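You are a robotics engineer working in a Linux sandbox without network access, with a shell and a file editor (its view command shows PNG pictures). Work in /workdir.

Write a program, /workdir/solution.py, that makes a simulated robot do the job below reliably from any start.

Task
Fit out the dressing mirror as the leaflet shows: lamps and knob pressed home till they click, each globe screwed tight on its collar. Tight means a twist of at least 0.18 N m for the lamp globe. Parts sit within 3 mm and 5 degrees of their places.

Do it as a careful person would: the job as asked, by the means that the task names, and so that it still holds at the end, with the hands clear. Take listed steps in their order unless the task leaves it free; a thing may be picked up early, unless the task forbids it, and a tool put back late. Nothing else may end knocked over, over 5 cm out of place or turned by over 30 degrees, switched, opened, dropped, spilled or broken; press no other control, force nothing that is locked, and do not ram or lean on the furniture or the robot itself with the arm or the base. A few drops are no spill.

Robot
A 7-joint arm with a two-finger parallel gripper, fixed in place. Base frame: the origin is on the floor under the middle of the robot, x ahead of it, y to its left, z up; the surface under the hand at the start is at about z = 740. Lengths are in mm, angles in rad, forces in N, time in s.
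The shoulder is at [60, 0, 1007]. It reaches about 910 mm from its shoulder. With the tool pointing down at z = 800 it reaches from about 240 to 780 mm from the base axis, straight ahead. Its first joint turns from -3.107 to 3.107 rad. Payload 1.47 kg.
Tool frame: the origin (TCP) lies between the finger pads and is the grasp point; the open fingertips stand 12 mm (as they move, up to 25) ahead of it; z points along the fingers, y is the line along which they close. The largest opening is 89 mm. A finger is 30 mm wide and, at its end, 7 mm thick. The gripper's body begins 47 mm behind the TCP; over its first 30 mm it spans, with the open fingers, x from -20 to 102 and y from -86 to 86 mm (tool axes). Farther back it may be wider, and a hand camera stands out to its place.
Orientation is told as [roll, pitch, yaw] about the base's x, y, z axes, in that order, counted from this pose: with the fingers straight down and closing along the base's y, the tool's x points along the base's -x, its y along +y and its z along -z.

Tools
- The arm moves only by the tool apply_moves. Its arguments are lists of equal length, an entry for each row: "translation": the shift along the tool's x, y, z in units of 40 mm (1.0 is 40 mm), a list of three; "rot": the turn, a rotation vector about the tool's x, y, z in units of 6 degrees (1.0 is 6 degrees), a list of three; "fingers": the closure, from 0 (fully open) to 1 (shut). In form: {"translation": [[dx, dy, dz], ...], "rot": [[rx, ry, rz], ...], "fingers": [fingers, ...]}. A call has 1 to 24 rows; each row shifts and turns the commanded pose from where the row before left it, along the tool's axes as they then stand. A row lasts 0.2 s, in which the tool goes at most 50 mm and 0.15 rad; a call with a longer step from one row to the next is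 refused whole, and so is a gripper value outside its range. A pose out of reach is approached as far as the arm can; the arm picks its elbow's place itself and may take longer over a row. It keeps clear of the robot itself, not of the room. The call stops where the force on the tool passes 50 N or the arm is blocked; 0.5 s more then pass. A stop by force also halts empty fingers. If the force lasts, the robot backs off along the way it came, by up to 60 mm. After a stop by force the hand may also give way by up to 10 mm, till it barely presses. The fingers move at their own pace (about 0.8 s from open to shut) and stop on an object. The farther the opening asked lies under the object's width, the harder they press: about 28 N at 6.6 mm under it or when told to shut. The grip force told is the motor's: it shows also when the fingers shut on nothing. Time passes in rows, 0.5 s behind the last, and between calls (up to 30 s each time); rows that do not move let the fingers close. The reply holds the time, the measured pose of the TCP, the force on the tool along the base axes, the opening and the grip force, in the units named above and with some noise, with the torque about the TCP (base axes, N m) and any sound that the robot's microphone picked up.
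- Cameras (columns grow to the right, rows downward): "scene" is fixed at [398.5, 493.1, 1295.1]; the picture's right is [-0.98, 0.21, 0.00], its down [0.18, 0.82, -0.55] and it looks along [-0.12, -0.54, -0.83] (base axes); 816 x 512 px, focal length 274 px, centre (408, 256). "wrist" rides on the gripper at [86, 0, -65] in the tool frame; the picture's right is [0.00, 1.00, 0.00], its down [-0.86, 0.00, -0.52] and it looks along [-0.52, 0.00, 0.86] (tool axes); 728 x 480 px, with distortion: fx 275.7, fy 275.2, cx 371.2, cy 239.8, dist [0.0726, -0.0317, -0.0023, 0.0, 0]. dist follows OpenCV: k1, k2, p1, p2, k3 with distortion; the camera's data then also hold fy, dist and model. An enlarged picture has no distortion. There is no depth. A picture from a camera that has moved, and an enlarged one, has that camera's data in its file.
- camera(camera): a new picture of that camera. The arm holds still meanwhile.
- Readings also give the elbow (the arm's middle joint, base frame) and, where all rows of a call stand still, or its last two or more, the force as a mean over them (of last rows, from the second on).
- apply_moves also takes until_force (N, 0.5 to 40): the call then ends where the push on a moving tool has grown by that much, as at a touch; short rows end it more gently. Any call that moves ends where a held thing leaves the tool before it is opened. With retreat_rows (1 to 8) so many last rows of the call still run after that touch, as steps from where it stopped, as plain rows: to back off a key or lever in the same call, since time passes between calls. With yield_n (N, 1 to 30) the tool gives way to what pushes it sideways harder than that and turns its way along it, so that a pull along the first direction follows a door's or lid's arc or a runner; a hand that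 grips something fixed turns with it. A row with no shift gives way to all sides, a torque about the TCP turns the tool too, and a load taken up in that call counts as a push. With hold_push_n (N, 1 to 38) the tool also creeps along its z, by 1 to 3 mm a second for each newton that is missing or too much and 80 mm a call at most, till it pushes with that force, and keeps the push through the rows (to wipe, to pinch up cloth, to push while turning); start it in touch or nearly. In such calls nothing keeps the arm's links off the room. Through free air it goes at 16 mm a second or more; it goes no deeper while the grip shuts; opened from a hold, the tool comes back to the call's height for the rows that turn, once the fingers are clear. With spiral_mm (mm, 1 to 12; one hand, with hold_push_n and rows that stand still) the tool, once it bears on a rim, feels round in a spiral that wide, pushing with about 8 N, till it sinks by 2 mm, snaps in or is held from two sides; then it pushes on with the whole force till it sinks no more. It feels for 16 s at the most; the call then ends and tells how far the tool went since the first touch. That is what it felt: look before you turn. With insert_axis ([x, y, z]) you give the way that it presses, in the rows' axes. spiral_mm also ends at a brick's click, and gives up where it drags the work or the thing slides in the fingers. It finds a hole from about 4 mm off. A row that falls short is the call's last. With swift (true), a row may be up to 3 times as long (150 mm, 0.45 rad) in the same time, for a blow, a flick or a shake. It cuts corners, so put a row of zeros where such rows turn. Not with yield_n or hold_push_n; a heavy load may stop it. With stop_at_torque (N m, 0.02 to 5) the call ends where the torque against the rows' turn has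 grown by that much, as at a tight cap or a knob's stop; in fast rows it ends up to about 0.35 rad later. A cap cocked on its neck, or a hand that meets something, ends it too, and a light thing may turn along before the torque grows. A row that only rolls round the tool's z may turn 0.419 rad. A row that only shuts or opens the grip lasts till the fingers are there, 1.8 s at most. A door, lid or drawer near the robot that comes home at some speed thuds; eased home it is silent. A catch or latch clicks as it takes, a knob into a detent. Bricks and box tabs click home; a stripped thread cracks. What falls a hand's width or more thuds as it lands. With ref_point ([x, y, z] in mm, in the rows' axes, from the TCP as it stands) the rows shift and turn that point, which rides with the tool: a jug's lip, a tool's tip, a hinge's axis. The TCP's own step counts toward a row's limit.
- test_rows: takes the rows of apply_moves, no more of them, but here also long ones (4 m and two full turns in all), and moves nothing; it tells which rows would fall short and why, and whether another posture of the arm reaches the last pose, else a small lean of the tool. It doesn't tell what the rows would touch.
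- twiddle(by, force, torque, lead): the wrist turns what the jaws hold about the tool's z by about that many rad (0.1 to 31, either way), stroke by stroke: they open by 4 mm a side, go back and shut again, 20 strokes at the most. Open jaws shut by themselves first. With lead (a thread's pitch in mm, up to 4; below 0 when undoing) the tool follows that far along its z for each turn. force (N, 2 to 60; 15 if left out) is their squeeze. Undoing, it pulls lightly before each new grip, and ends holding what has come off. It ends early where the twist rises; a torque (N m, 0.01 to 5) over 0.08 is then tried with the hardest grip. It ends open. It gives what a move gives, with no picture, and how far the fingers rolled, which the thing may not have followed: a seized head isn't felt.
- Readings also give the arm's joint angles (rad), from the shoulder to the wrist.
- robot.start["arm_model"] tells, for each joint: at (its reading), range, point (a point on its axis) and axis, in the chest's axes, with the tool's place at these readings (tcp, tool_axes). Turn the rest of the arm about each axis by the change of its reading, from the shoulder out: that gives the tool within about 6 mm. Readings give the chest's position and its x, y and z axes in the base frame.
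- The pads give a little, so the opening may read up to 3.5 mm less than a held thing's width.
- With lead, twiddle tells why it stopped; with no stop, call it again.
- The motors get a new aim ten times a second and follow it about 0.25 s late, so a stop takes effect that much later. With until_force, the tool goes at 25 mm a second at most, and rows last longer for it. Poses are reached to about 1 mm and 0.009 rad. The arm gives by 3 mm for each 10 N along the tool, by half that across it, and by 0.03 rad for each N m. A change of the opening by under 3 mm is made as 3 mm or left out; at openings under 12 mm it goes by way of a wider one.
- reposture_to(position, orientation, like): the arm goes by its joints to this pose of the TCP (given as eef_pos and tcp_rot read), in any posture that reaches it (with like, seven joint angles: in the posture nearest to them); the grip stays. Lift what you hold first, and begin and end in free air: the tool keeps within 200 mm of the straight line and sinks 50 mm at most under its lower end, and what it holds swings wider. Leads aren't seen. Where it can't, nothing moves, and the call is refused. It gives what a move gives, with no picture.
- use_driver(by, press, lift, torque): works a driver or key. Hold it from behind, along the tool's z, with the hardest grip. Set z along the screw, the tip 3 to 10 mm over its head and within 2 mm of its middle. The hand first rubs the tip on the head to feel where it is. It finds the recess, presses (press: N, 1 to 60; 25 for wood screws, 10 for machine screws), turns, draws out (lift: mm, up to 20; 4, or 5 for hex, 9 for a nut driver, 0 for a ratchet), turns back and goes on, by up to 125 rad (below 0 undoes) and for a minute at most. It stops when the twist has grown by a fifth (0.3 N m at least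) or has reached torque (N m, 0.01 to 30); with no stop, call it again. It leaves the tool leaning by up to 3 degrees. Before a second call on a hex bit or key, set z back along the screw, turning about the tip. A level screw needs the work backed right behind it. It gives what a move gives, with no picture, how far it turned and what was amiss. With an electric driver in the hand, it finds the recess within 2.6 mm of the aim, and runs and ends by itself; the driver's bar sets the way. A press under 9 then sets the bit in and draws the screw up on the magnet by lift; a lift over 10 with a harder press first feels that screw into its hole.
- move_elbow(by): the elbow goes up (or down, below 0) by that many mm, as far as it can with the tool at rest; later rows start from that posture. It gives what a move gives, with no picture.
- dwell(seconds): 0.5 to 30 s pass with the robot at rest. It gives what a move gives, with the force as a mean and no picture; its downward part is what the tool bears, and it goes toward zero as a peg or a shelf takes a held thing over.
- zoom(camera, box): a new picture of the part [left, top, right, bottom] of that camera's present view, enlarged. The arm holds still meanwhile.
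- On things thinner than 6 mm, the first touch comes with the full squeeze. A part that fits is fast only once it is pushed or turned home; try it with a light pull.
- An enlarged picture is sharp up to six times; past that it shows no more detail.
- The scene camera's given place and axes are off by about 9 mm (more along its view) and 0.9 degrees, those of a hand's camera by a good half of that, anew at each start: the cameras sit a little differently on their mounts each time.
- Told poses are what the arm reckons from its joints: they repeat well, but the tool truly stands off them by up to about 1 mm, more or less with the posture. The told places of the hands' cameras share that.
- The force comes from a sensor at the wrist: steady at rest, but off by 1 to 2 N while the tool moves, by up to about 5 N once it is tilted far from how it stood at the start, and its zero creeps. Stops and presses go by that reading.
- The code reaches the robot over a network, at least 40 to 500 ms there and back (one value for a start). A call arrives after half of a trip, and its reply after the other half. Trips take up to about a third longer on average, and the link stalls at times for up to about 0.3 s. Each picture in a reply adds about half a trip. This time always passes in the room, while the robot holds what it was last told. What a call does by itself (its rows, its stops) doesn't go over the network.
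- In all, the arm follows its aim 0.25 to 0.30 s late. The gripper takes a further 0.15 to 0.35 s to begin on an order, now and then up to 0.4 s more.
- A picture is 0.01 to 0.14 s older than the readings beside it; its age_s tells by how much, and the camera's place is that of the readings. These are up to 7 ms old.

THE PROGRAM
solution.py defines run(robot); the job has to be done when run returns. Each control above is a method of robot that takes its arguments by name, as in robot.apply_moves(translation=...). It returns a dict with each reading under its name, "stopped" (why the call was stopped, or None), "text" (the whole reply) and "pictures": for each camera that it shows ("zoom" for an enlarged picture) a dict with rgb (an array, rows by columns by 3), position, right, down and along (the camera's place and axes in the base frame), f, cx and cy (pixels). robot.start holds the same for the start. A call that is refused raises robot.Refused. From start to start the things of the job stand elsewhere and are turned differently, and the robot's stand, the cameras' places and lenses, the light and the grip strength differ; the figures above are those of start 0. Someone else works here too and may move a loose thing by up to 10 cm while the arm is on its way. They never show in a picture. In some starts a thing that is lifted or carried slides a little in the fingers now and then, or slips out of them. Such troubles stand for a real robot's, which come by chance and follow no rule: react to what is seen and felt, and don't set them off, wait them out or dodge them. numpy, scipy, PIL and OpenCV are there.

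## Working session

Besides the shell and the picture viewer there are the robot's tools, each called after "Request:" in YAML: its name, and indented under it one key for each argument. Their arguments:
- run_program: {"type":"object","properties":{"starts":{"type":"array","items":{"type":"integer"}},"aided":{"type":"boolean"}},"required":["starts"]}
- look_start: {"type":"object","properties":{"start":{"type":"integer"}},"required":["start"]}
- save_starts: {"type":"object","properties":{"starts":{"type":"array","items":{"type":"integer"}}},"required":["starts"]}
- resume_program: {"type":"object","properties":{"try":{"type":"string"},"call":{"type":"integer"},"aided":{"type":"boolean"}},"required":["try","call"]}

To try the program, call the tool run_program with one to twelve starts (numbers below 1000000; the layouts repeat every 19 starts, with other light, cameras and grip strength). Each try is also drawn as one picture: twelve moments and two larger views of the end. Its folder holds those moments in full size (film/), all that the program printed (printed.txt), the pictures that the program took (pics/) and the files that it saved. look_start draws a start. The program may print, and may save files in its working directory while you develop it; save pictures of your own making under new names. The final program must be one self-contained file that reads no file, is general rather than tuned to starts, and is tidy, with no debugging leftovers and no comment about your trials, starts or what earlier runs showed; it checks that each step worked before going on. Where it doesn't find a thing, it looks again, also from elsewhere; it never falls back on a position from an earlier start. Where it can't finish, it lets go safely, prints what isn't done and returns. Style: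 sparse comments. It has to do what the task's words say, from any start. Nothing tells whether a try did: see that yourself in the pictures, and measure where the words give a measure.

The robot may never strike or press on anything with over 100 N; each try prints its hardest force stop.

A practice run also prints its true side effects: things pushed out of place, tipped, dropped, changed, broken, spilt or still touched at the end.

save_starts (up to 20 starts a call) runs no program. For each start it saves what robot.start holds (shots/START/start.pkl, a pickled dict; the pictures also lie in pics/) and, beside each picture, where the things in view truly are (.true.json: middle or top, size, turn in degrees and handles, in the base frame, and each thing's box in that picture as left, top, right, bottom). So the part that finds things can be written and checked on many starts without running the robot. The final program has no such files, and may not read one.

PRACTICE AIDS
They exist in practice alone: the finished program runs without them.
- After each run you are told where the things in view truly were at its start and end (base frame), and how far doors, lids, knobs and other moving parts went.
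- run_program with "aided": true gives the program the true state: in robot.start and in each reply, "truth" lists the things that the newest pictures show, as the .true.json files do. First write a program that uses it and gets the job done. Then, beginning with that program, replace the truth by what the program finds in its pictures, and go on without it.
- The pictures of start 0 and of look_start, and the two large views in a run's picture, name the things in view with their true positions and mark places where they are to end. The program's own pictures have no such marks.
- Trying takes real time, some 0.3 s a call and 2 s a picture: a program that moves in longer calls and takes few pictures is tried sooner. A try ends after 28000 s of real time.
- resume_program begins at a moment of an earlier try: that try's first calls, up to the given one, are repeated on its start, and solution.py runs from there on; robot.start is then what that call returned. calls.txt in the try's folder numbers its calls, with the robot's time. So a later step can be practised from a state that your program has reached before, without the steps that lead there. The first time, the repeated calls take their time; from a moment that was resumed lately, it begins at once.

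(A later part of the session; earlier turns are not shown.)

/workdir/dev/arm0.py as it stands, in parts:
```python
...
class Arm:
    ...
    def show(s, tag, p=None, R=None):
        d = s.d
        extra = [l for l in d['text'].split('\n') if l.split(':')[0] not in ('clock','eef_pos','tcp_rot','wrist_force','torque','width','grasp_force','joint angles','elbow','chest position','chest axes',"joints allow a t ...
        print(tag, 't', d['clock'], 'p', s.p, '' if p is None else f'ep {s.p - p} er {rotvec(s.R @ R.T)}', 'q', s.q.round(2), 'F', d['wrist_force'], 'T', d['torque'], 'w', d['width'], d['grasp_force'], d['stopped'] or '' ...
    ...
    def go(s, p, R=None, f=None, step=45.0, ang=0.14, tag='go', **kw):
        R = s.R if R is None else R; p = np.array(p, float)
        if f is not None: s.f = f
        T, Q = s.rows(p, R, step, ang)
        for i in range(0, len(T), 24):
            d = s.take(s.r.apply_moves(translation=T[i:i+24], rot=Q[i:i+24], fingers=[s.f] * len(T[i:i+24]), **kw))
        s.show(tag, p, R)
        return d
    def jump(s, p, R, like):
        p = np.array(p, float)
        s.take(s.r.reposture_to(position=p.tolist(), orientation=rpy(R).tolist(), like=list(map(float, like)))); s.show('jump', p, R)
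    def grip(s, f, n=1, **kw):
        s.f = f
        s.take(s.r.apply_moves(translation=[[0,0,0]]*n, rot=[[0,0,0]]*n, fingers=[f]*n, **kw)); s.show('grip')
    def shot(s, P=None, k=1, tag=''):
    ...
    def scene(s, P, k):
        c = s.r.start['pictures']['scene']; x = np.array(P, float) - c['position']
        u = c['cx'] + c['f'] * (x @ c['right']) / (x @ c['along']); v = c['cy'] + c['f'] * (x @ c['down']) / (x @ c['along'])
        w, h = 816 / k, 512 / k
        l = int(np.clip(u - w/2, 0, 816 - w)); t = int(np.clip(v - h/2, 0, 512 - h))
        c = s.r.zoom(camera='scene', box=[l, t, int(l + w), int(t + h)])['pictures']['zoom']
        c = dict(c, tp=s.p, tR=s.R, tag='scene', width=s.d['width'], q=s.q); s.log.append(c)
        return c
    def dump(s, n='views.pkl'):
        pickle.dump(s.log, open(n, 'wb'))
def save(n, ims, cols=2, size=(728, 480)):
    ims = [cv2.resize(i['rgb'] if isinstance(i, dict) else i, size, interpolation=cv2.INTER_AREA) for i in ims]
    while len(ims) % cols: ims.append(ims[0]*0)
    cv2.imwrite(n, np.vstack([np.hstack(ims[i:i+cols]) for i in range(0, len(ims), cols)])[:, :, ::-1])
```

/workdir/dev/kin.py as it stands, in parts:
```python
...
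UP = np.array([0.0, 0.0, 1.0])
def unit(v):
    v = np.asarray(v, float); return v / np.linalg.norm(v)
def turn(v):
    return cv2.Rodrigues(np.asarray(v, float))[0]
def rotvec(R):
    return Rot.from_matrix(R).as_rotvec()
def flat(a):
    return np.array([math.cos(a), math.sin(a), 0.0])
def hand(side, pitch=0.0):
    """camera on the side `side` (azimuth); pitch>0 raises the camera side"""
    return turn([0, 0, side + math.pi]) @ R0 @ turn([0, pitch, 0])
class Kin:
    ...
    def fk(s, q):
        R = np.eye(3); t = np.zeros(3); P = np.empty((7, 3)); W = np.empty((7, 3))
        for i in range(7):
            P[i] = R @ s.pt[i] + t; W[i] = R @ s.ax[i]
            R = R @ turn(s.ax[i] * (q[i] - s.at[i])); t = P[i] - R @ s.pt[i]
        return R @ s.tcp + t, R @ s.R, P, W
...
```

```bash
cd /workdir; head -26 runs/005_start0/printed.txt | sed 's/ F \[.*w 88.7//' | cut -c1-260
```

```text
[ 0.223 -0.042 -0.     2.139 -0.     1.045  0.023]
jump t 3.9 p [500.1  99.9 950.3] ep [ 0.1 -0.1  0.3] er [ 0.002 -0.002 -0.004] q [ 0.31 -0.04 -0.08  2.14 -0.    1.04  0.03] 0.0  
grip t 5.0 p [500.1  99.8 950.1]  q [ 0.31 -0.04 -0.08  2.14 -0.    1.05  0.03] 0.1  ['mean force: [-0.14, 0.03, 0.22]']
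grip t 6.1 p [500.1  99.8 950.1]  q [ 0.31 -0.04 -0.08  2.14 -0.    1.05  0.03] 0.0  ['mean force: [-0.15, 0.1, 0.22]']
grip t 7.2 p [500.1  99.8 950.1]  q [ 0.31 -0.04 -0.08  2.14 -0.    1.05  0.03] 0.0  ['mean force: [-0.15, 0.09, 0.21]']
dwell t 10.0 p [500.1  99.8 950.1]  q [ 0.31 -0.04 -0.08  2.14 -0.    1.05  0.03] 0.0  ['mean force: [-0.17, 0.08, 0.23]']
go t 11.0 p [500.1  99.8 950.1] ep [ 0.1 -0.2  0.1] er [-0.002  0.001  0.001] q [ 0.31 -0.04 -0.08  2.14 -0.    1.05  0.03] 0.0  
go t 12.1 p [500.2  99.5 950.2] ep [ 0.2 -0.5  0.2] er [ 0.007 -0.001  0.001] q [ 0.3  -0.04 -0.09  2.14  0.    1.04  0.02] 0.0  
go t 13.2 p [499.2 101.3 950.2] ep [-0.8  1.3  0.2] er [-0.002  0.002  0.001] q [ 0.31 -0.04 -0.08  2.14 -0.    1.05  0.03] 0.1  
go t 14.3 p [501.3  99.3 948.9] ep [ 0.8 -0.7 -1.1] er [-0.003  0.003  0.001] q [ 0.3  -0.04 -0.08  2.13 -0.    1.04  0.03] 0.1  
go t 15.4 p [500.4 100.6 950.5] ep [-0.6  0.6  0.5] er [ 0.005 -0.01   0.001] q [ 0.31 -0.05 -0.08  2.15 -0.    1.03  0.02] 0.1  
go t 16.5 p [501.3  99.4 950.2] ep [-0.2 -0.6  0.2] er [-0.005  0.006 -0.   ] q [ 0.3  -0.03 -0.08  2.13 -0.    1.05  0.03] 0.2  
go t 18.0 p [500.5 100.6 849.6] ep [ 0.5  0.6 -0.4] er [ 0.002  0.002 -0.001] q [ 0.3   0.11 -0.08  2.27  0.01  0.76  0.02] 0.2  
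go t 19.1 p [500.2  99.6 849.9] ep [ 0.2 -0.4 -0.1] er [ 0.002  0.    -0.001] q [ 0.3   0.11 -0.08  2.28  0.01  0.76  0.01] 0.1  
go t 20.8 p [519.4 165.  900.6] ep [-0.6  0.   0.6] er [-0.001 -0.003  0.004] q [ 0.32 -0.07  0.01  2.54 -0.34  0.18  0.44] 0.0  
go t 23.1 p [520.4 165.5 899.1] ep [ 0.4  0.5 -0.9] er [ 0.002 -0.001 -0.002] q [-0.01 -0.07  0.39  2.56 -2.8   0.46  2.95] 0.1  
go t 27.3 p [519.2 165.2 900.6] ep [-0.8  0.2  0.6] er [ 0.    -0.001  0.001] q [ 1.78 -0.99 -1.7   2.35 -2.98  0.06  1.8 ] 0.0  
go t 29.4 p [520.1 164.4 899.9] ep [ 0.1 -0.6 -0.1] er [-0.002  0.005 -0.001] q [ 2.35 -1.07 -2.14  1.6  -2.82 -0.93  1.27] 0.0  
go t 32.1 p [519.9 165.5 899.9] ep [-0.1  0.5 -0.1] er [-0.001 -0.005 -0.002] q [ 2.8  -0.65 -2.52  1.53 -2.98 -0.97  1.65] 0.0  
go t 33.3 p [519.8 164.5 899.7] ep [-0.2 -0.5 -0.3] er [ 0.302 -0.001 -0.002] q [ 3.05 -0.61 -2.72  1.46 -3.08 -1.04  1.79] 0.0  ['out of reach, approached as far as the arm can: row 2 (row 2: joint 1, 5 at its end (1 is at the shoulder); short by 1.0 mm and 0
go t 35.1 p [518.6 162.3 899.9] ep [-1.4 -2.7 -0.1] er [ 0.223 -0.232  1.427] q [ 3.06 -0.58 -2.75  1.5  -3.06 -1.    1.9 ] 0.1  ['out of reach, approached as far as the arm can: row 2 (row 2: joint 1, 5 at its end (1 is at the shoulder); short by 2.0 mm and 0
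go t 37.3 p [517.  161.1 900.6] ep [-3.  -3.9  0.6] er [-0.005 -0.382  2.496] q [ 3.08 -0.5  -2.79  1.59 -3.05 -0.92  2.38] 0.0  ['out of reach, approached as far as the arm can: row 4 (row 4: joint 1, 5 at its end (1 is at the shoulder); short by 2.0 mm and 0
go t 40.0 p [517.9 160.8 899.4] ep [-2.1 -4.2 -0.6] er [-0.126 -0.684  1.71 ] q [ 3.08 -0.57 -2.79  1.5  -3.03 -1.01  3.05] 0.0  ['out of reach, approached as far as the arm can: row 6 (row 6: joint 1, 5, 7 at its end (1 is at the shoulder); short by 1.0 mm an
go t 41.1 p [517.6 160.3 899.5] ep [-2.4 -4.7 -0.5] er [ 0.347 -0.503  0.197] q [ 3.08 -0.57 -2.79  1.5  -3.03 -1.01  3.04] 0.0  ['out of reach, approached as far as the arm can: row 1 (row 1: joint 1, 5, 7 at its end (1 is at the shoulder); short by 2.0 mm an
go t 42.2 p [517.2 159.1 899.7] ep [-2.8 -5.9 -0.3] er [ 0.291 -0.059  0.266] q [ 3.07 -0.57 -2.79  1.5  -3.03 -1.01  3.04] 0.1  ['out of reach, approached as far as the arm can: row 1 (row 1: joint 1, 5, 7 at its end (1 is at the shoulder); short by 3.0 mm an
grip t 44.3 p [517.2 159.2 899.6]  q [ 3.08 -0.57 -2.79  1.5  -3.03 -1.01  3.05] F [0.2, 0.4, 0.2] T [-0.07, 0.03, -0.01] w 18.0 0.0  ['mean force: [0.05, 0.2, 0.09]']
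```

View /workdir/runs/005_start0/hand.png

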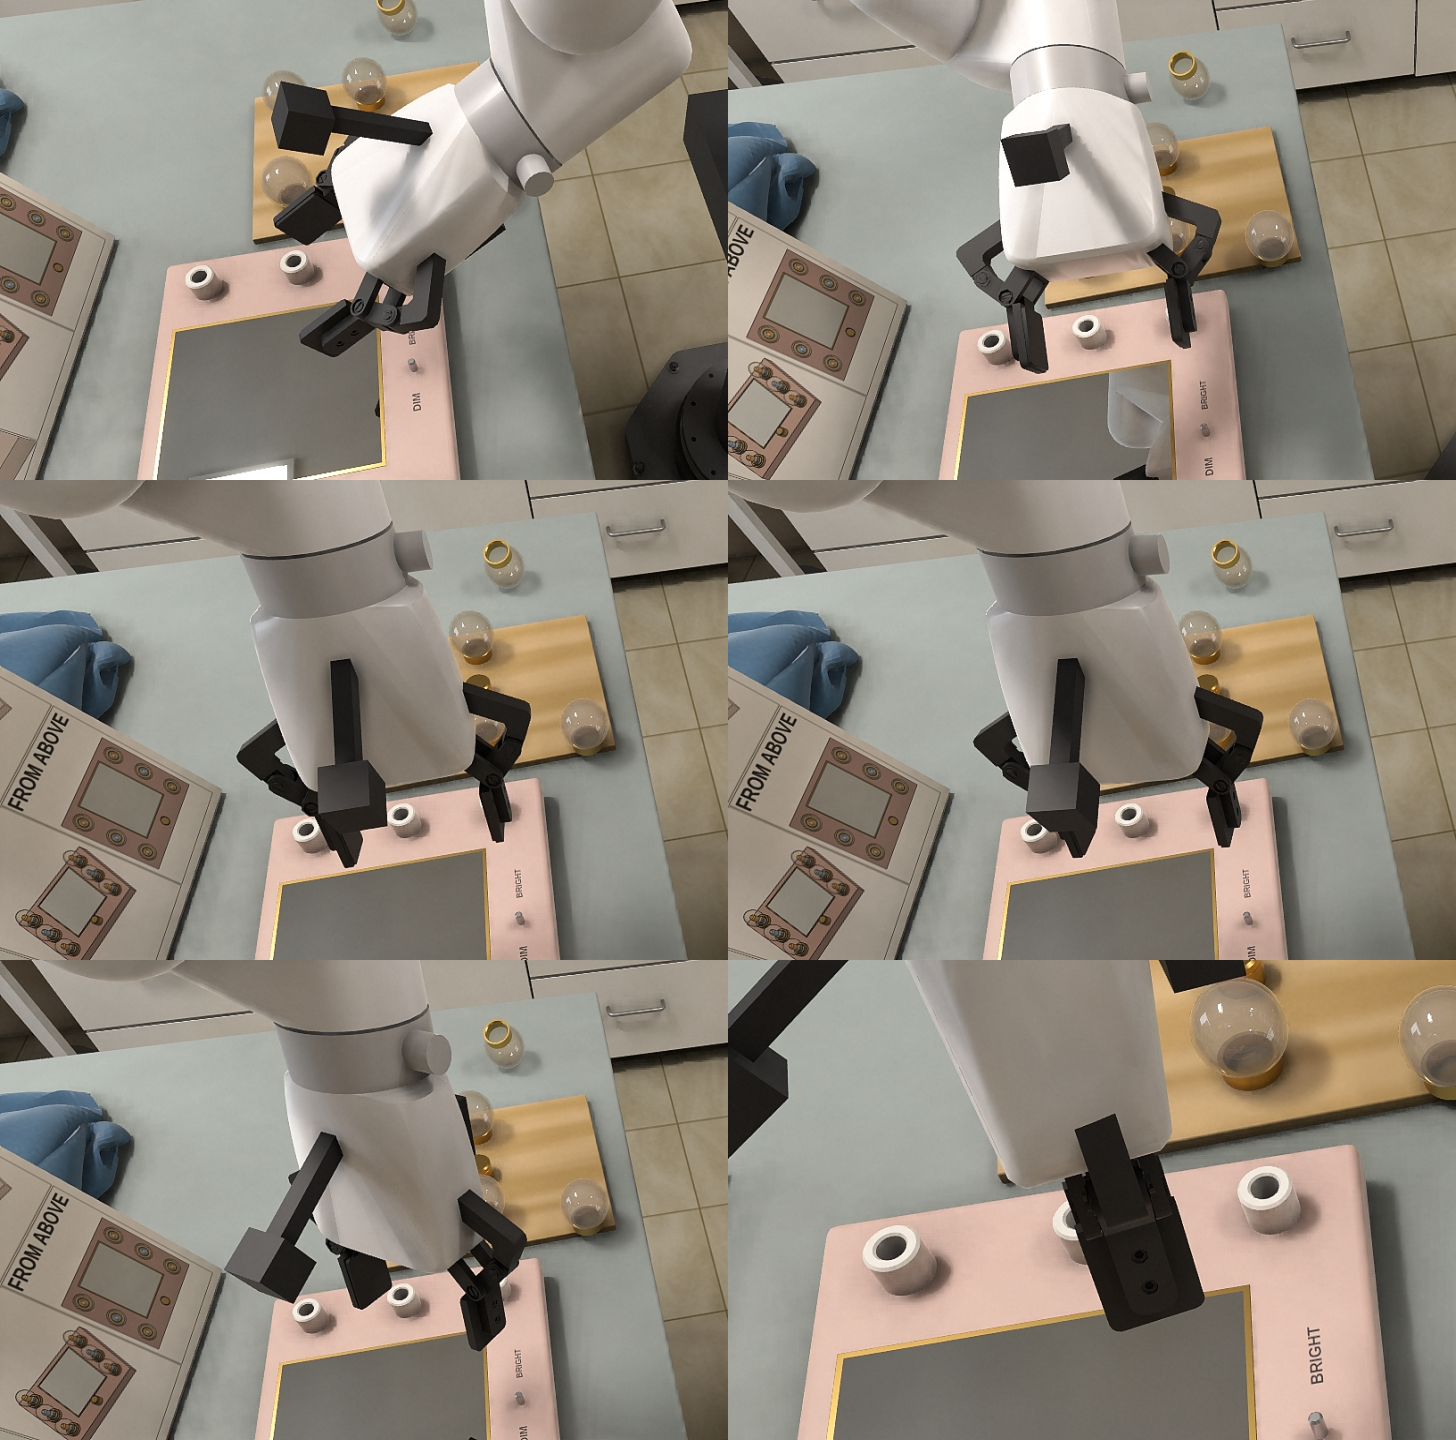

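```bash
cd /workdir; cat > dev/vis0.py <<'E'
from scipy.optimize import least_squares
class View:
    mount = np.zeros(6)
    def __init__(s, pic, fixed=False):
        s.pic = pic; s.fixed = fixed
        s.rgb = pic['rgb']; s.h, s.w = s.rgb.shape[:2]
        s.A0 = Rot.from_matrix(np.array([pic['right'], pic['down'], pic['along']], float).T).as_matrix()
        s.C0 = np.array(pic['position'], float)
        s.f = np.array([pic['f'], pic.get('fy', pic['f'])]); s.c = np.array([pic['cx'], pic['cy']])
        s.dist = pic.get('dist'); s.cache = {}
    def pose(s, m=None):
        m = np.zeros(6) if s.fixed else View.mount if m is None else m
        return s.C0 + s.A0 @ m[:3], s.A0 @ turn(m[3:] / 200)
    def px(s, P, m=None):
        C, A = s.pose(m); X = (P - C) @ A
        u = X[..., :2] / np.maximum(X[..., 2:], 1.0)
        if s.dist is not None:
            k1, k2, p1, p2, _ = s.dist; x, y = u[..., 0], u[..., 1]; r2 = np.minimum(x*x + y*y, 2.7)
            g = 1 + k1*r2 + k2*r2*r2
            u = np.stack([x*g + 2*p1*x*y + p2*(r2 + 2*x*x), y*g + p1*(r2 + 2*y*y) + 2*p2*x*y], -1)
        return u * s.f + s.c - 0.5
    def ray(s, u):
        u = (np.asarray(u, float) + 0.5 - s.c) / s.f
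        if s.dist is not None:
            u = cv2.undistortPoints(u.reshape(-1, 1, 2), np.eye(3), np.array(s.dist, float)).reshape(u.shape)
        return np.concatenate([u, np.ones_like(u[..., :1])], -1) @ s.pose()[1].T
    def on(s, u, z):
        d = s.ray(u); C = s.pose()[0]
        return C + d * ((z - C[2]) / d[..., 2:])
    def img(s, sig):
        if sig not in s.cache: s.cache[sig] = cv2.GaussianBlur(np.log(s.rgb.astype(np.float32) + 25), (0, 0), sig)
        return s.cache[sig]
def sample(im, u):
    sh = u.shape[:-1]; u = u.reshape(-1, 2).astype(np.float32); n = len(u); pad = -n % 1024
    u = np.vstack([u, np.zeros((pad, 2), np.float32)]).reshape(-1, 1024, 2)
    return cv2.remap(im, u, None, cv2.INTER_LINEAR, borderMode=cv2.BORDER_REPLICATE).reshape(n + pad, -1)[:n].reshape(*sh, -1)
def basis(a):
    a = unit(a); x = unit(np.cross([0.31, 0.9, 0.3], a)); return np.stack([x, np.cross(a, x), a], 1)
def circ(r, h, n=48):
    t = np.arange(n) * 2 * np.pi / n
    return np.stack([r*np.cos(t), r*np.sin(t), np.full(n, h)], 1), np.stack([-np.sin(t), np.cos(t), 0*t], 1)
def edges(v, P, T, reach, sig=0.8, sign=0):
    u = v.px(P); t = v.px(P + 0.1*T) - u; t /= np.linalg.norm(t, axis=1, keepdims=True) + 1e-9
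    n = np.stack([t[:, 1], -t[:, 0]], 1)
    k = np.arange(-math.ceil(reach*2) - 2, math.ceil(reach*2) + 3) * 0.5
    S = sum(sample(v.img(sig), u[:, None] + k[None, :, None] * n[:, None] + j * t[:, None]) for j in (-1, 0, 1)) / 3
    D = S[:, 2:] - S[:, :-2]
    G = np.linalg.norm(D, axis=2) if sign == 0 else np.maximum(sign * D.mean(2), 0); k = k[1:-1]
    peak = (G[:, 1:-1] >= G[:, :-2]) & (G[:, 1:-1] > G[:, 2:])
    W = G[:, 1:-1] * peak * np.exp(-0.5 * (k[1:-1] / reach)**2)
    j = W.argmax(1) + 1; i = np.arange(len(u))
    a, b, c = G[i, j-1], G[i, j], G[i, j+1]
    d = k[j] + 0.25 * (a - c) / np.minimum(a - 2*b + c, -1e-6)
    ok = (W.max(1) > 0.01) & (u > 3).all(1) & (u < [v.w - 4, v.h - 4]).all(1)
    return u + d[:, None] * n, n, b * ok
def draw(v, P, im=None, col=(0, 255, 0), k=1):
    im = cv2.resize(v.rgb, None, fx=k, fy=k, interpolation=cv2.INTER_CUBIC) if im is None else im
    for x, y in (v.px(P) + 0.5) * k - 0.5:
        if 0 <= x < im.shape[1] - 1 and 0 <= y < im.shape[0] - 1: im[int(round(y)), int(round(x))] = col
    return im
E
cat > t2.py <<'E'
exec(open('dev/kin.py').read()+open('dev/arm0.py').read()+open('dev/vis0.py').read())
V=[View(p) for p in pickle.load(open('runs/005_start0/views.pkl','rb'))]
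S=np.array([[575+dx,165+dy,786.] for dy in (-118,118) for dx in (-75,0,75)])
def find(v,P):
    u=v.px(P); g=cv2.GaussianBlur(v.rgb.min(2).astype(np.float32),(0,0),0.7)
    X,T=circ(9.2,0,24); X2,_=circ(3,0,24); X3,_=circ(15,0,24)
    sh=np.stack(np.meshgrid(np.arange(-25,26),np.arange(-25,26)),-1).reshape(-1,1,2)
    sc=sample(g,v.px(P+X)+sh).mean((1,2))-0.5*sample(g,v.px(P+X2)+sh).mean((1,2))-0.5*sample(g,v.px(P+X3)+sh).mean((1,2))
    return u+sh[sc.argmax(),0],sc.max()
obs=[(v,i,*find(v,S[i])) for v in V for i in range(6)]
obs=[o for o in obs if o[3]>45]; print(len(obs))
def f(x): return np.concatenate([v.px(x[6:].reshape(6,3)[i],x[:6])-u for v,i,u,_ in obs]+[x[:6]*0.02])
r=least_squares(f,np.r_[np.zeros(6),S.ravel()],loss='soft_l1'); x=r.x; print(x[:6],x[6:].reshape(6,3),np.abs(r.fun).mean())
x=np.r_[x,7.4,11]
for reach in (2,1.5,1.2):
    View.mount=x[:6]; E=[]
    for v,i,u,_ in obs:
        for j,sg in ((24,1),(25,-1)):
            X,T=circ(1,0,32); q,n,w=edges(v,x[6+3*i:9+3*i]+X*x[j],T,reach,0.6)
            E.append((v,i,j,X,q,n,w>0.02))
    def f(x): return np.concatenate([((v.px(x[6+3*i:9+3*i]+X*x[j],x[:6])-q)*n).sum(1)[w] for v,i,j,X,q,n,w in E])
    r=least_squares(f,x,loss='soft_l1',f_scale=0.3); x=r.x; print(x[:6],x[24:],np.abs(r.fun).mean())
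print(x[6:24].reshape(6,3)); View.mount=x[:6]; np.save('my/mount0.npy',x)
for v in V:
    out=[]
    for i in range(6):
        e=[e for e in E if e[0] is v and e[1]==i]
        if not e: continue
        g=lambda d: np.concatenate([((v.px(x[6+3*i:9+3*i]+[*d,0]+X*x[j])-q)*n).sum(1)[w] for _,_,j,X,q,n,w in e])
        out.append(least_squares(g,[0,0],loss='soft_l1',f_scale=0.3).x.round(2))
    print(*out)
E
python3 t2.py
```

```text
41
[1.618 6.239 1.338 0.474 1.198 1.689] [[492.373  47.438 785.092]
 [573.92   47.315 786.402]
 [655.761  46.933 786.783]
 [494.688 282.734 786.503]
 [576.448 283.104 783.049]
 [658.308 281.666 784.8  ]] 0.338217684046534
[ 1.69   4.06   7.591 -0.218  1.182  1.856] [ 6.165 11.643] 0.32963274290205424
[ 1.624  3.944  8.399 -0.2    1.202  1.998] [ 6.13  11.696] 0.30754898216687365
[ 1.632  3.951  8.418 -0.191  1.19   2.033] [ 6.129 11.706] 0.30661701203665137
[[494.386  51.156 784.724]
 [573.939  50.709 785.24 ]
 [653.528  49.892 785.189]
 [496.565 279.951 785.376]
 [576.221 279.135 785.447]
 [655.701 278.219 785.694]]
[-0.04  0.05] [-0.16 -0.1 ] [-0.39 -0.08] [-0.1  -0.13] [-0.07 -0.16] [-0.18 -0.31]
[ 0.08 -0.2 ] [0.21 0.01] [ 0.35 -0.28] [ 0.11 -0.2 ] [-0.02  0.05] [0.08 0.08]
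[-0.07  0.05] [-0.25 -0.01] [-0.18 -0.21] [-0.17  0.03] [-0.15  0.06] [-0.09  0.11]
[0.   0.26] [-0.02  0.34] [0.1  0.36] [0.15 0.21] [0.16 0.1 ] [-0.07  0.06]
[-0.02 -0.04] [-0.05 -0.14] [-0.14 -0.13] [ 0.15 -0.24] [ 0.02 -0.25] [ 0.02 -0.22]
[ 0.25 -0.02] [0.15 0.07] [0.2  0.45] [0.32 0.4 ] [0.35 0.22]
[ 0.13 -0.08] [ 0.   -0.12] [ 0.14 -0.34] [-0.15  0.02] [-0.14 -0.07] [0.03 0.12]
```

View /workdir/runs/005_start0/cal.png

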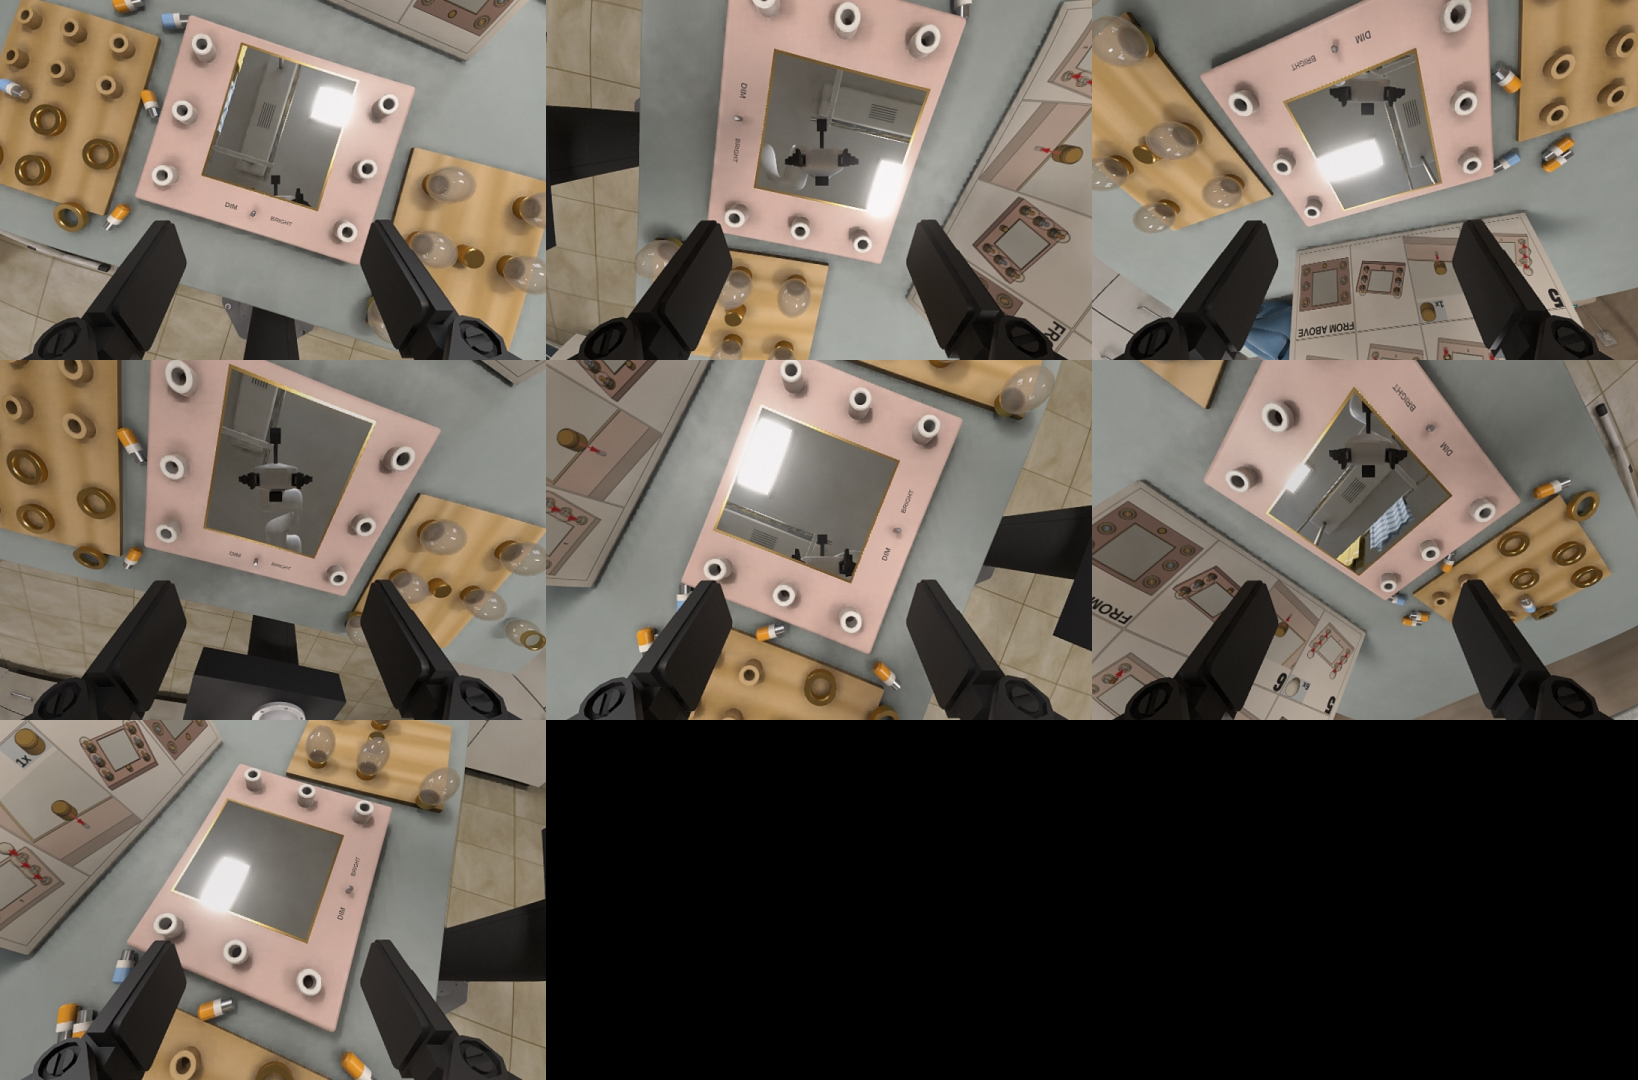

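```bash
cd /workdir; cat > dev/vis1.py <<'E'
import json
def load(path):
    c = json.load(open(path + '.json')); c['rgb'] = cv2.imread(path + '.png')[:, :, ::-1].copy()
    return View(c, 'scene' in path)
class Shape:
    """A turned part: closed profile of (radius, height) corners, with an optional clear ball."""
    def __init__(s, profile, ball=None, skip=()):
        s.pr = np.array(profile, float); s.ball = ball; s.skip = skip
        s.lo = s.pr[:, 1].min() - 1
        s.solid = np.zeros((700, 300), np.uint8)
        pts = np.round((s.pr - [0, s.lo]) * 10).astype(np.int32)
        cv2.fillPoly(s.solid, [pts], 1); s.solid = cv2.erode(s.solid, np.ones((3, 3), np.uint8))
    def contour(s, p, axis, C, n=40):
        B = basis(axis); c = (C - p) @ B; P = []; T = []; I = []
        for i, (r, h) in enumerate(s.pr):
            if r > 0 and i not in s.skip:
                X, t = circ(r, h, n); P.append(X); T.append(t); I += [i] * n
            r2, h2 = s.pr[(i + 1) % len(s.pr)]
            if r == r2 > 0 and h2 - h > 2.5 and math.hypot(*c[:2]) > r * 1.2:
                k = max(2, int((h2 - h) * n / (6.28 * r)))
                for sg in (-1, 1):
                    a = math.atan2(c[1], c[0]) + sg * math.acos(r / math.hypot(*c[:2]))
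                    P.append(np.array([[r * math.cos(a), r * math.sin(a), z] for z in np.linspace(h + .7, h2 - .7, k)])); T.append(np.tile(UP, (k, 1))); I += [100 + i] * k
        if s.ball:
            r, h = s.ball; d = c - [0, 0, h]; L = np.linalg.norm(d); E = basis(d)
            X, t = circ(r * math.sqrt(1 - (r / L)**2), r * r / L, 2 * n); P.append(X @ E.T + [0, 0, h]); T.append(t @ E.T); I += [99] * 2 * n
        P = np.vstack(P); T = np.vstack(T)
        d = c - P; d /= np.linalg.norm(d, axis=1, keepdims=True)
        Q = P[:, None] + d[:, None] * np.r_[0.5, 1, 1.5, np.arange(2, 44, 1.5)][None, :, None]
        ir = np.clip(np.hypot(Q[..., 0], Q[..., 1]) * 10 + .5, 0, 299).astype(int); iz = np.clip((Q[..., 2] - s.lo) * 10 + .5, 0, 699).astype(int)
        ok = ~s.solid[iz, ir].any(1)
        return p + P[ok] @ B.T, T[ok] @ B.T, np.array(I)[ok]
def fit(shape, views, p, axis, tilt=False, zw=0.0, reach=(3, 2, 1.2, 0.7, 0.5, 0.4)):
    p = np.array(p, float); axis = unit(axis); z0 = p[2]
    for rr in reach:
        E = []
        for v in views:
            C = v.pose()[0]; P, T, _ = shape.contour(p, axis, C); k = v.f[0] / ((p - C) @ v.pose()[1][:, 2])
            q, n, w = edges(v, P, T, max(rr * k, 1)); E.append((v, P - p, q, n, np.minimum(w / 0.08, 1) / k))
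        f = lambda x: np.concatenate([((v.px(p + x[:3] + X @ turn(x[3:] / 20 * tilt).T) - q) * n).sum(1) * w for v, X, q, n, w in E] + [x * 0.01, [(p[2] + x[2] - z0) * zw]])
        r = least_squares(f, np.zeros(6), loss='cauchy', f_scale=rr / 3)
        p = p + r.x[:3]; axis = turn(r.x[3:] / 20 * tilt) @ axis
    return p, axis
def over(shape, v, p, axis, n=120):
    im = draw(v, shape.contour(p, axis, v.pose()[0], n)[0], k=2)
    u = (v.px(shape.contour(p, axis, v.pose()[0])[0]) * 2); c = (u.max(0) + u.min(0)) / 2; s = int((u.max(0) - u.min(0)).max() * 0.6)
    return cv2.getRectSubPix(im, (2 * s, 2 * s), (int(c[0]), int(c[1])))
E
cat > t3.py <<'E'
exec(''.join(open(f'dev/{n}.py').read() for n in 'kin arm0 vis0 vis1'.split()))
View.mount=np.load('my/mount0.npy')[:6]
L=lambda n: load(f'runs/004_start0/pics/{n:03d}_zoom')
def shapefit(make,x0,views,p,axis,tilt,zw):
    x=np.array(x0,float)
    p,axis=fit(make(x),views,p,axis,tilt,zw,(6,4,3,2,1.2,.7))
    for rr in (1,0.7,0.5,0.4,0.3):
        sh=make(x); E=[]
        for v in views:
            C=v.pose()[0]; P,T,I=sh.contour(p,axis,C,80); k=v.f[0]/((p-C)@v.pose()[1][:,2])
            q,n,w=edges(v,P,T,rr*k); X=(P-p)@basis(axis); E.append((v,X,I,q,n,np.minimum(w/0.05,1)/k))
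        def f(y):
            s2=make(x+y[6:]); out=[]; B=turn(y[3:6]/20*tilt)@basis(axis)
            for v,X,I,q,n,w in E:
                X=X.copy(); j=I%100; m=I!=99; j=np.where(m,j,0)
                X[m,:2]*=(s2.pr[j,0]/np.maximum(sh.pr[j,0],1e-6))[m,None]; X[I<99,2]=s2.pr[j,1][I<99]
                if sh.ball: X[~m]=(X[~m]-[0,0,sh.ball[1]])*s2.ball[0]/sh.ball[0]+[0,0,s2.ball[1]]
                out.append(((v.px(p+y[:3]+X@B.T)-q)*n).sum(1)*w)
            return np.concatenate(out+[y*0.02,[y[2]*zw]])
        r=least_squares(f,np.zeros(6+len(x)),loss='cauchy',f_scale=rr/3); p=p+r.x[:3]; axis=turn(r.x[3:6]/20*tilt)@axis; x=x+r.x[6:]
    print(p,axis,x.round(2)); return [over(make(x),v,p,axis) for v in views]
O=[]
O+=shapefit(lambda x:Shape([(0,-x[4]),(x[0],-x[4]),(x[0],-x[1]),(x[0]-x[1],0),(x[2]+x[3],0),(x[2],-x[3]),(x[2],-12),(0,-12)],skip=(6,)),[12,1,6.3,1,20],[L(13)],[496,280,786],UP,False,50)
O+=shapefit(lambda x:Shape([(0,0),(x[0],0),(x[0],x[2]-x[1]),(x[0]-x[1],x[2]),(0,x[2])]),[3,1,12],[L(10)],[485,165,766],UP,False,50)
O+=shapefit(lambda x:Shape([(x[2],-8+x[3]),(x[2]+x[3],-8),(x[0],-8),(x[0],-x[1]),(x[0]-x[1],0),(x[2]+x[3],0),(x[2],-x[3])]),[20,.8,12.5,1],[L(19)],[515,455,756],UP,False,50)
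O+=shapefit(lambda x:Shape([(0,-x[0]),(x[1]-x[2],-x[0]),(x[1],x[2]-x[0]),(x[1],0),(x[3],0),(x[3],x[4]),(x[3],x[5]),(x[6],37-x[0]),(0,37-x[0])]),[12,6,1,8,8,22,5],[L(16)],[419-6,338+2,748],[0.93,-0.36,0],True,50)
O+=shapefit(lambda x:Shape([(0,0),(x[0],0),(x[0],x[3]),(x[0],x[2]-x[1]),(x[0]-x[1],x[2]),(0,x[2])]),[12,1.5,18,12],[L(29)],[509,-120,748],UP,False,50)
G=lambda x:Shape([(x[2],x[3]-x[4]),(x[2]+x[3],-x[4]),(x[0],-x[4]),(x[0],x[1]-x[4]),(x[2],x[1]-x[4])],(x[5],0))
O+=shapefit(G,[15.5,9,12.5,1,26,23.5],[L(32),L(34),L(36)],[472,-307,764],[-0.2,-0.3,-0.93],True,0)
O+=shapefit(G,[15.5,9,12.5,1,26,23.5],[L(27)],[505,-59,774],UP,False,50)
save('my/o.png',O,3,(520,520))
E
python3 t3.py
```

```text
[494.938 279.085 786.   ] [0. 0. 1.] [11.88  1.19  6.28  1.01 17.83]
[481.784 164.329 766.   ] [0. 0. 1.] [ 3.    1.01 12.62]
[514.415 453.979 756.   ] [0. 0. 1.] [19.75  0.39 12.4   1.01]
[413.159 339.414 748.   ] [ 0.933 -0.359 -0.001] [11.91  5.95  1.04  7.86  7.74 21.88  4.62]
[ 506.792 -119.52   748.   ] [0. 0. 1.] [11.3  -0.   19.27 14.72]
[ 471.297 -306.439  762.245] [-0.171 -0.322 -0.931] [15.47  8.72 12.34  1.03 25.89 23.38]
[504.387 -58.761 773.999] [0. 0. 1.] [14.94  7.88 12.17  0.   24.88 23.19]
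```

View /workdir/my/o.png

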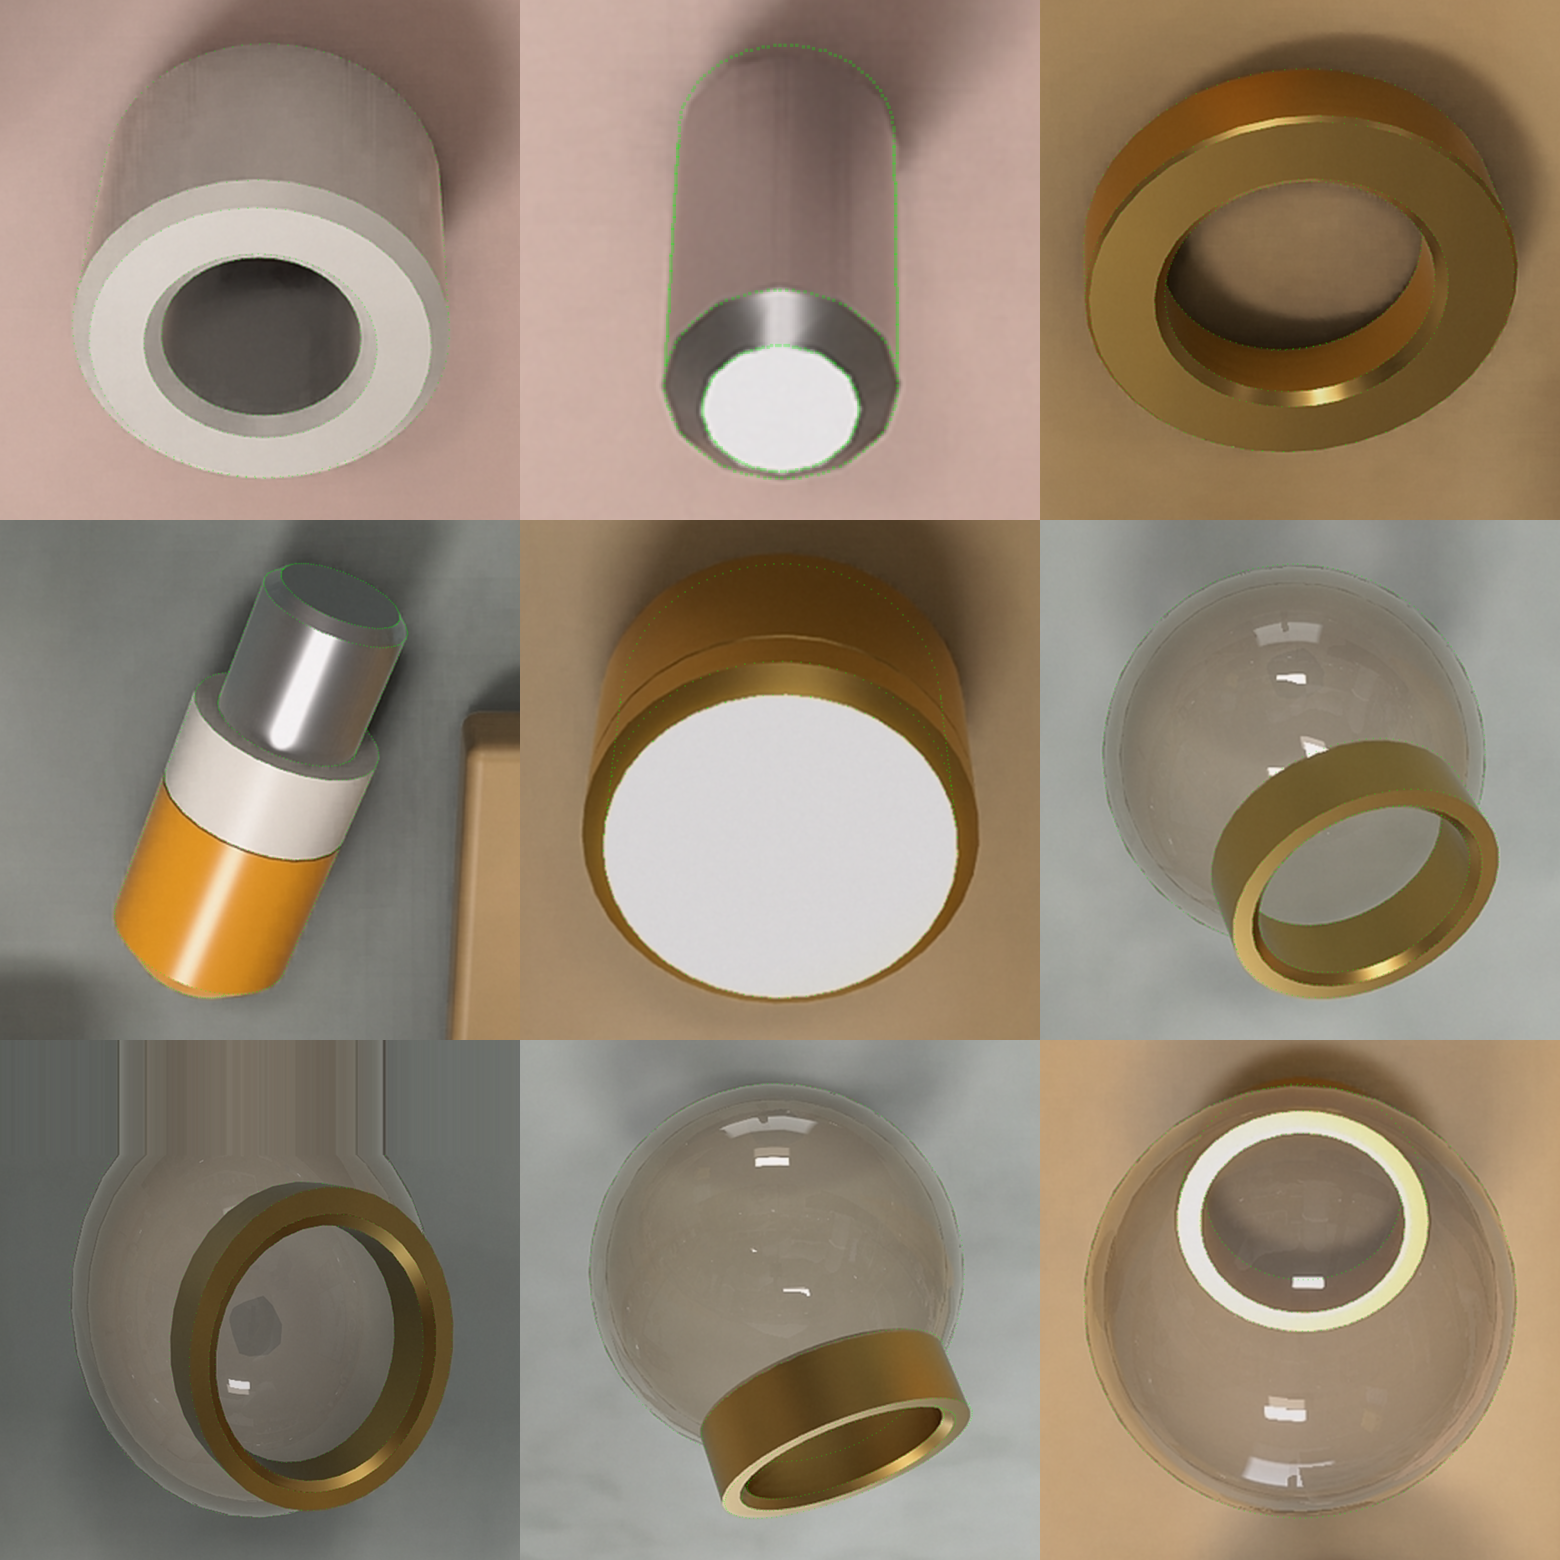

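```bash
cd /workdir; cat > dev/ik.py <<'E'
LIM = np.array([[-3.05, 3.05], [-2.02, 2.05], [-3.05, 3.05], [-0.05, 3.155], [-3.05, 3.05], [-1.655, 3.1], [-3.05, 3.05]])
SH = np.array([60, 0, 1007.])
def postures(p, R):
    q7 = np.tile(np.arange(-2.9, 2.91, 0.04), 2); sg = np.repeat([1, -1], len(q7) // 2)
    c7, s7 = np.cos(q7)[:, None], np.sin(q7)[:, None]; z = R[:, 2]
    x6 = -c7 * R[:, 0] + s7 * R[:, 1]; a6 = -s7 * R[:, 0] - c7 * R[:, 1]
    w = p + 76 * x6 - 247 * z - SH; L = np.linalg.norm(w, axis=1); w = w / L[:, None]
    k = (L**2 - 297.67**2 - 351.16**2) / (2 * 297.67 * 351.16); q4 = 0.3998 + np.arccos(np.clip(k, -1, 1))
    g = np.arctan2(52.5 + 351.16 * np.sin(q4 - 0.2225), 293 + 351.16 * np.cos(q4 - 0.2225))
    wa = (w * a6).sum(1); ap = a6 - wa[:, None] * w; m = np.linalg.norm(ap, axis=1) + 1e-9; ap /= m[:, None]
    c = -wa / np.tan(q4 - g) / m; ok = (np.abs(k) < 1) & (np.abs(c) < 1)
    e = c[:, None] * ap + (sg * np.sqrt(np.maximum(1 - c * c, 0)))[:, None] * np.cross(w, ap)
    y3 = np.cross(w, e); cg, sn = np.cos(g)[:, None], np.sin(g)[:, None]
    z3 = cg * w - sn * e; x3 = sn * w + cg * e; c4, s4 = np.cos(q4)[:, None], np.sin(q4)[:, None]
    x4 = c4 * x3 - s4 * z3; f = s4 * x3 + c4 * z3
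    q5 = np.arctan2(-(a6 * x4).sum(1), (a6 * y3).sum(1)); q6 = np.arctan2(np.cross(a6, f) @ z, f @ z)
    Q = np.vstack([np.stack([np.arctan2(s * z3[:, 1], s * z3[:, 0]), s * np.arccos(np.clip(z3[:, 2], -1, 1)), np.arctan2(s * y3[:, 2], -s * x3[:, 2]), q4, q5, q6, q7], 1)[ok] for s in (1, -1)])
    swivel = np.tile(np.arccos(np.clip(-e[:, 2] / np.hypot(w[:, 0], w[:, 1]), -1, 1))[ok], 2)
    room = np.minimum(Q - LIM[:, 0], LIM[:, 1] - Q).min(1)
    cost = swivel**2 * 2 + 0.3 * Q[:, 2]**2 + 0.15 * Q[:, 4]**2 + 30 * np.maximum(0.5 - np.abs(Q[:, 5]), 0)**2 + 20 * np.maximum(0.4 - room, 0)**2 + 10 * np.maximum(1.0 - Q[:, 3], 0)**2
    ok = (room > 0.12) & (swivel < 0.9) & (np.abs(Q[:, 2]) < 1.9) & (Q[:, 3] > 0.6)
    i = np.argsort(cost[ok]); return Q[ok][i], cost[ok][i]
def tip(w): return 12 + math.sqrt(55**2 - (w / 2 - 9)**2) - 42.04
def clo(w): return float(np.clip(1 - w / 88.9, 0, 1))
def fly(a, p, R):
    Q, c = postures(np.array(p, float), R); q = Q[(c + 0.05 * ((Q - a.q)**2).sum(1)).argmin()]
    a.jump(p, R, q); a.cp, a.cR = np.array(p, float), R
def line(a, p, R=None, f=None, step=30, tag='line', **kw):
    if np.linalg.norm(a.cp - a.p) < 2: a.p, a.R = a.cp, a.cR
    R = a.cR if R is None else R
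    d = a.go(p, R, f, step, tag=tag, **kw)
    a.cp, a.cR = (np.array(p, float), R) if not d['stopped'] else (a.p, a.R)
    return d
E
cat > t4.py <<'E'
exec(''.join(open(f'dev/{n}.py').read() for n in 'kin arm0 ik'.split()))
k=Kin(pickle.load(open('shots/0/start.pkl','rb')))
for p,R in [([500,100,770],hand(0.2)),([400,100,770],hand(3.3)),([400,100,770],hand(3.3,-0.45)),([500,100,810],hand(0.2,1.1)),([500,100,810],hand(1.7,1.1)),([500,100,810],hand(2.7,1.1)),([701,533,765],hand(0.7,0.5))]:
    Q,c=postures(np.array(p,float),R)
    if len(Q):
        p1,R1,_,_=k.fk(Q[0]); print(len(Q),Q[0],c[0].round(2),p1-p,rotvec(R1@R.T))
E
python3 t4.py
cat dev/kin.py dev/arm0.py dev/ik.py > solution.py; cat >> solution.py <<'E'
S = np.array([[494.4,51.0,786],[574,50.5,786],[653.6,50,786],[495.5,279.5,786],[575.6,279.2,786],[655.5,278.5,786]])
def run(robot):
    a = Arm(robot); s = S[3]
    R = hand(0.9); c = np.array([514.5, 454, 748.])
    fly(a, c + 120*UP, R); a.grip(clo(52))
    line(a, c + (tip(40) + 1.5)*UP)
    a.grip(1); a.shot(c + 4*UP, 3, 'collar in hand')
    line(a, c + 90*UP)
    R = hand(0.2); h = tip(40) + 1.5
    fly(a, s + (h + 30)*UP, R)
    line(a, s + (h + 6)*UP); a.shot(s + 5*UP, 3, 'collar over')
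    line(a, s + (h - 22)*UP, step=4, until_force=5, tag='down')
    a.grip(clo(50)); line(a, s + 70*UP); a.shot(s, 4, 'collar on')
    # capsule
    c = np.array([540, 506.5, 756.]); hd = math.radians(82); th = math.radians(25)
    R = hand(hd, -th); u = flat(hd)
    corner = c + u * (18.5 - 5) - 7*UP
    p = corner - R @ [15, 0, tip(16)]
    fly(a, p + 80*UP, R); a.grip(clo(28)); a.shot(c, 4, 'cap pre')
    line(a, p, step=10); a.grip(1); a.shot(c, 4, 'cap in hand')
    sh = R.T @ (c - 6.5*u - p); print('shoulder in tool', sh)
    line(a, p + 110*UP)
    R = hand(math.radians(80), math.pi/2 - th); p = s - R @ sh
    fly(a, p + 70*UP, R)
    line(a, p + 18*UP); a.shot(s + 15*UP, 4, 'cap over'); a.scene(s + 15*UP, 6); a.scene(s + 15*UP, 2)
    line(a, p - 2*UP, step=2, until_force=5, tag='down'); a.scene(s + 15*UP, 6)
    a.grip(clo(28)); line(a, a.p + 70*UP)
    R = hand(0.2); fly(a, s + 100*UP, R); a.grip(1)
    line(a, s + (40 + tip(0))*UP); a.shot(s + 15*UP, 4, 'cap in'); 
    line(a, s + (20 + tip(0))*UP, step=2, until_force=4, tag='touch')
    for i in range(6): line(a, a.p - 20*UP, step=1.5, until_force=6, tag='press')
    line(a, s + 100*UP, f=0); a.shot(s + 15*UP, 4, 'cap home')
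    save('o.png', a.log, 3, (546, 360)); a.dump()
E
```

```text
71 [ 0.232  0.291 -0.008  2.317  0.005  0.533  0.02 ] 0.0 [-0.211  0.277  0.037] [-0.  0.  0.]
104 [-1.084  0.226  1.292  2.648 -0.487  0.479 -2.66 ] 0.65 [-0.249  0.125  0.073] [0. 0. 0.]
189 [-0.586  0.256  1.148  2.897  0.915 -0.485  2.54 ] 1.05 [-0.299  0.086  0.045] [0.    0.    0.001]
40 [ 0.317  0.669 -0.068  2.771  0.038 -1.395  0.06 ] 0.4 [-0.415  0.254 -0.086] [0.    0.    0.001]
34 [-0.199  0.529 -0.018  2.067  1.046  1.344 -2.62 ] 0.16 [-0.189 -0.011 -0.07 ] [0. 0. 0.]
16 [-0.104  1.002  0.152  1.203  0.331  1.945 -2.7  ] 0.11 [ 0.016  0.084 -0.099] [0. 0. 0.]
```

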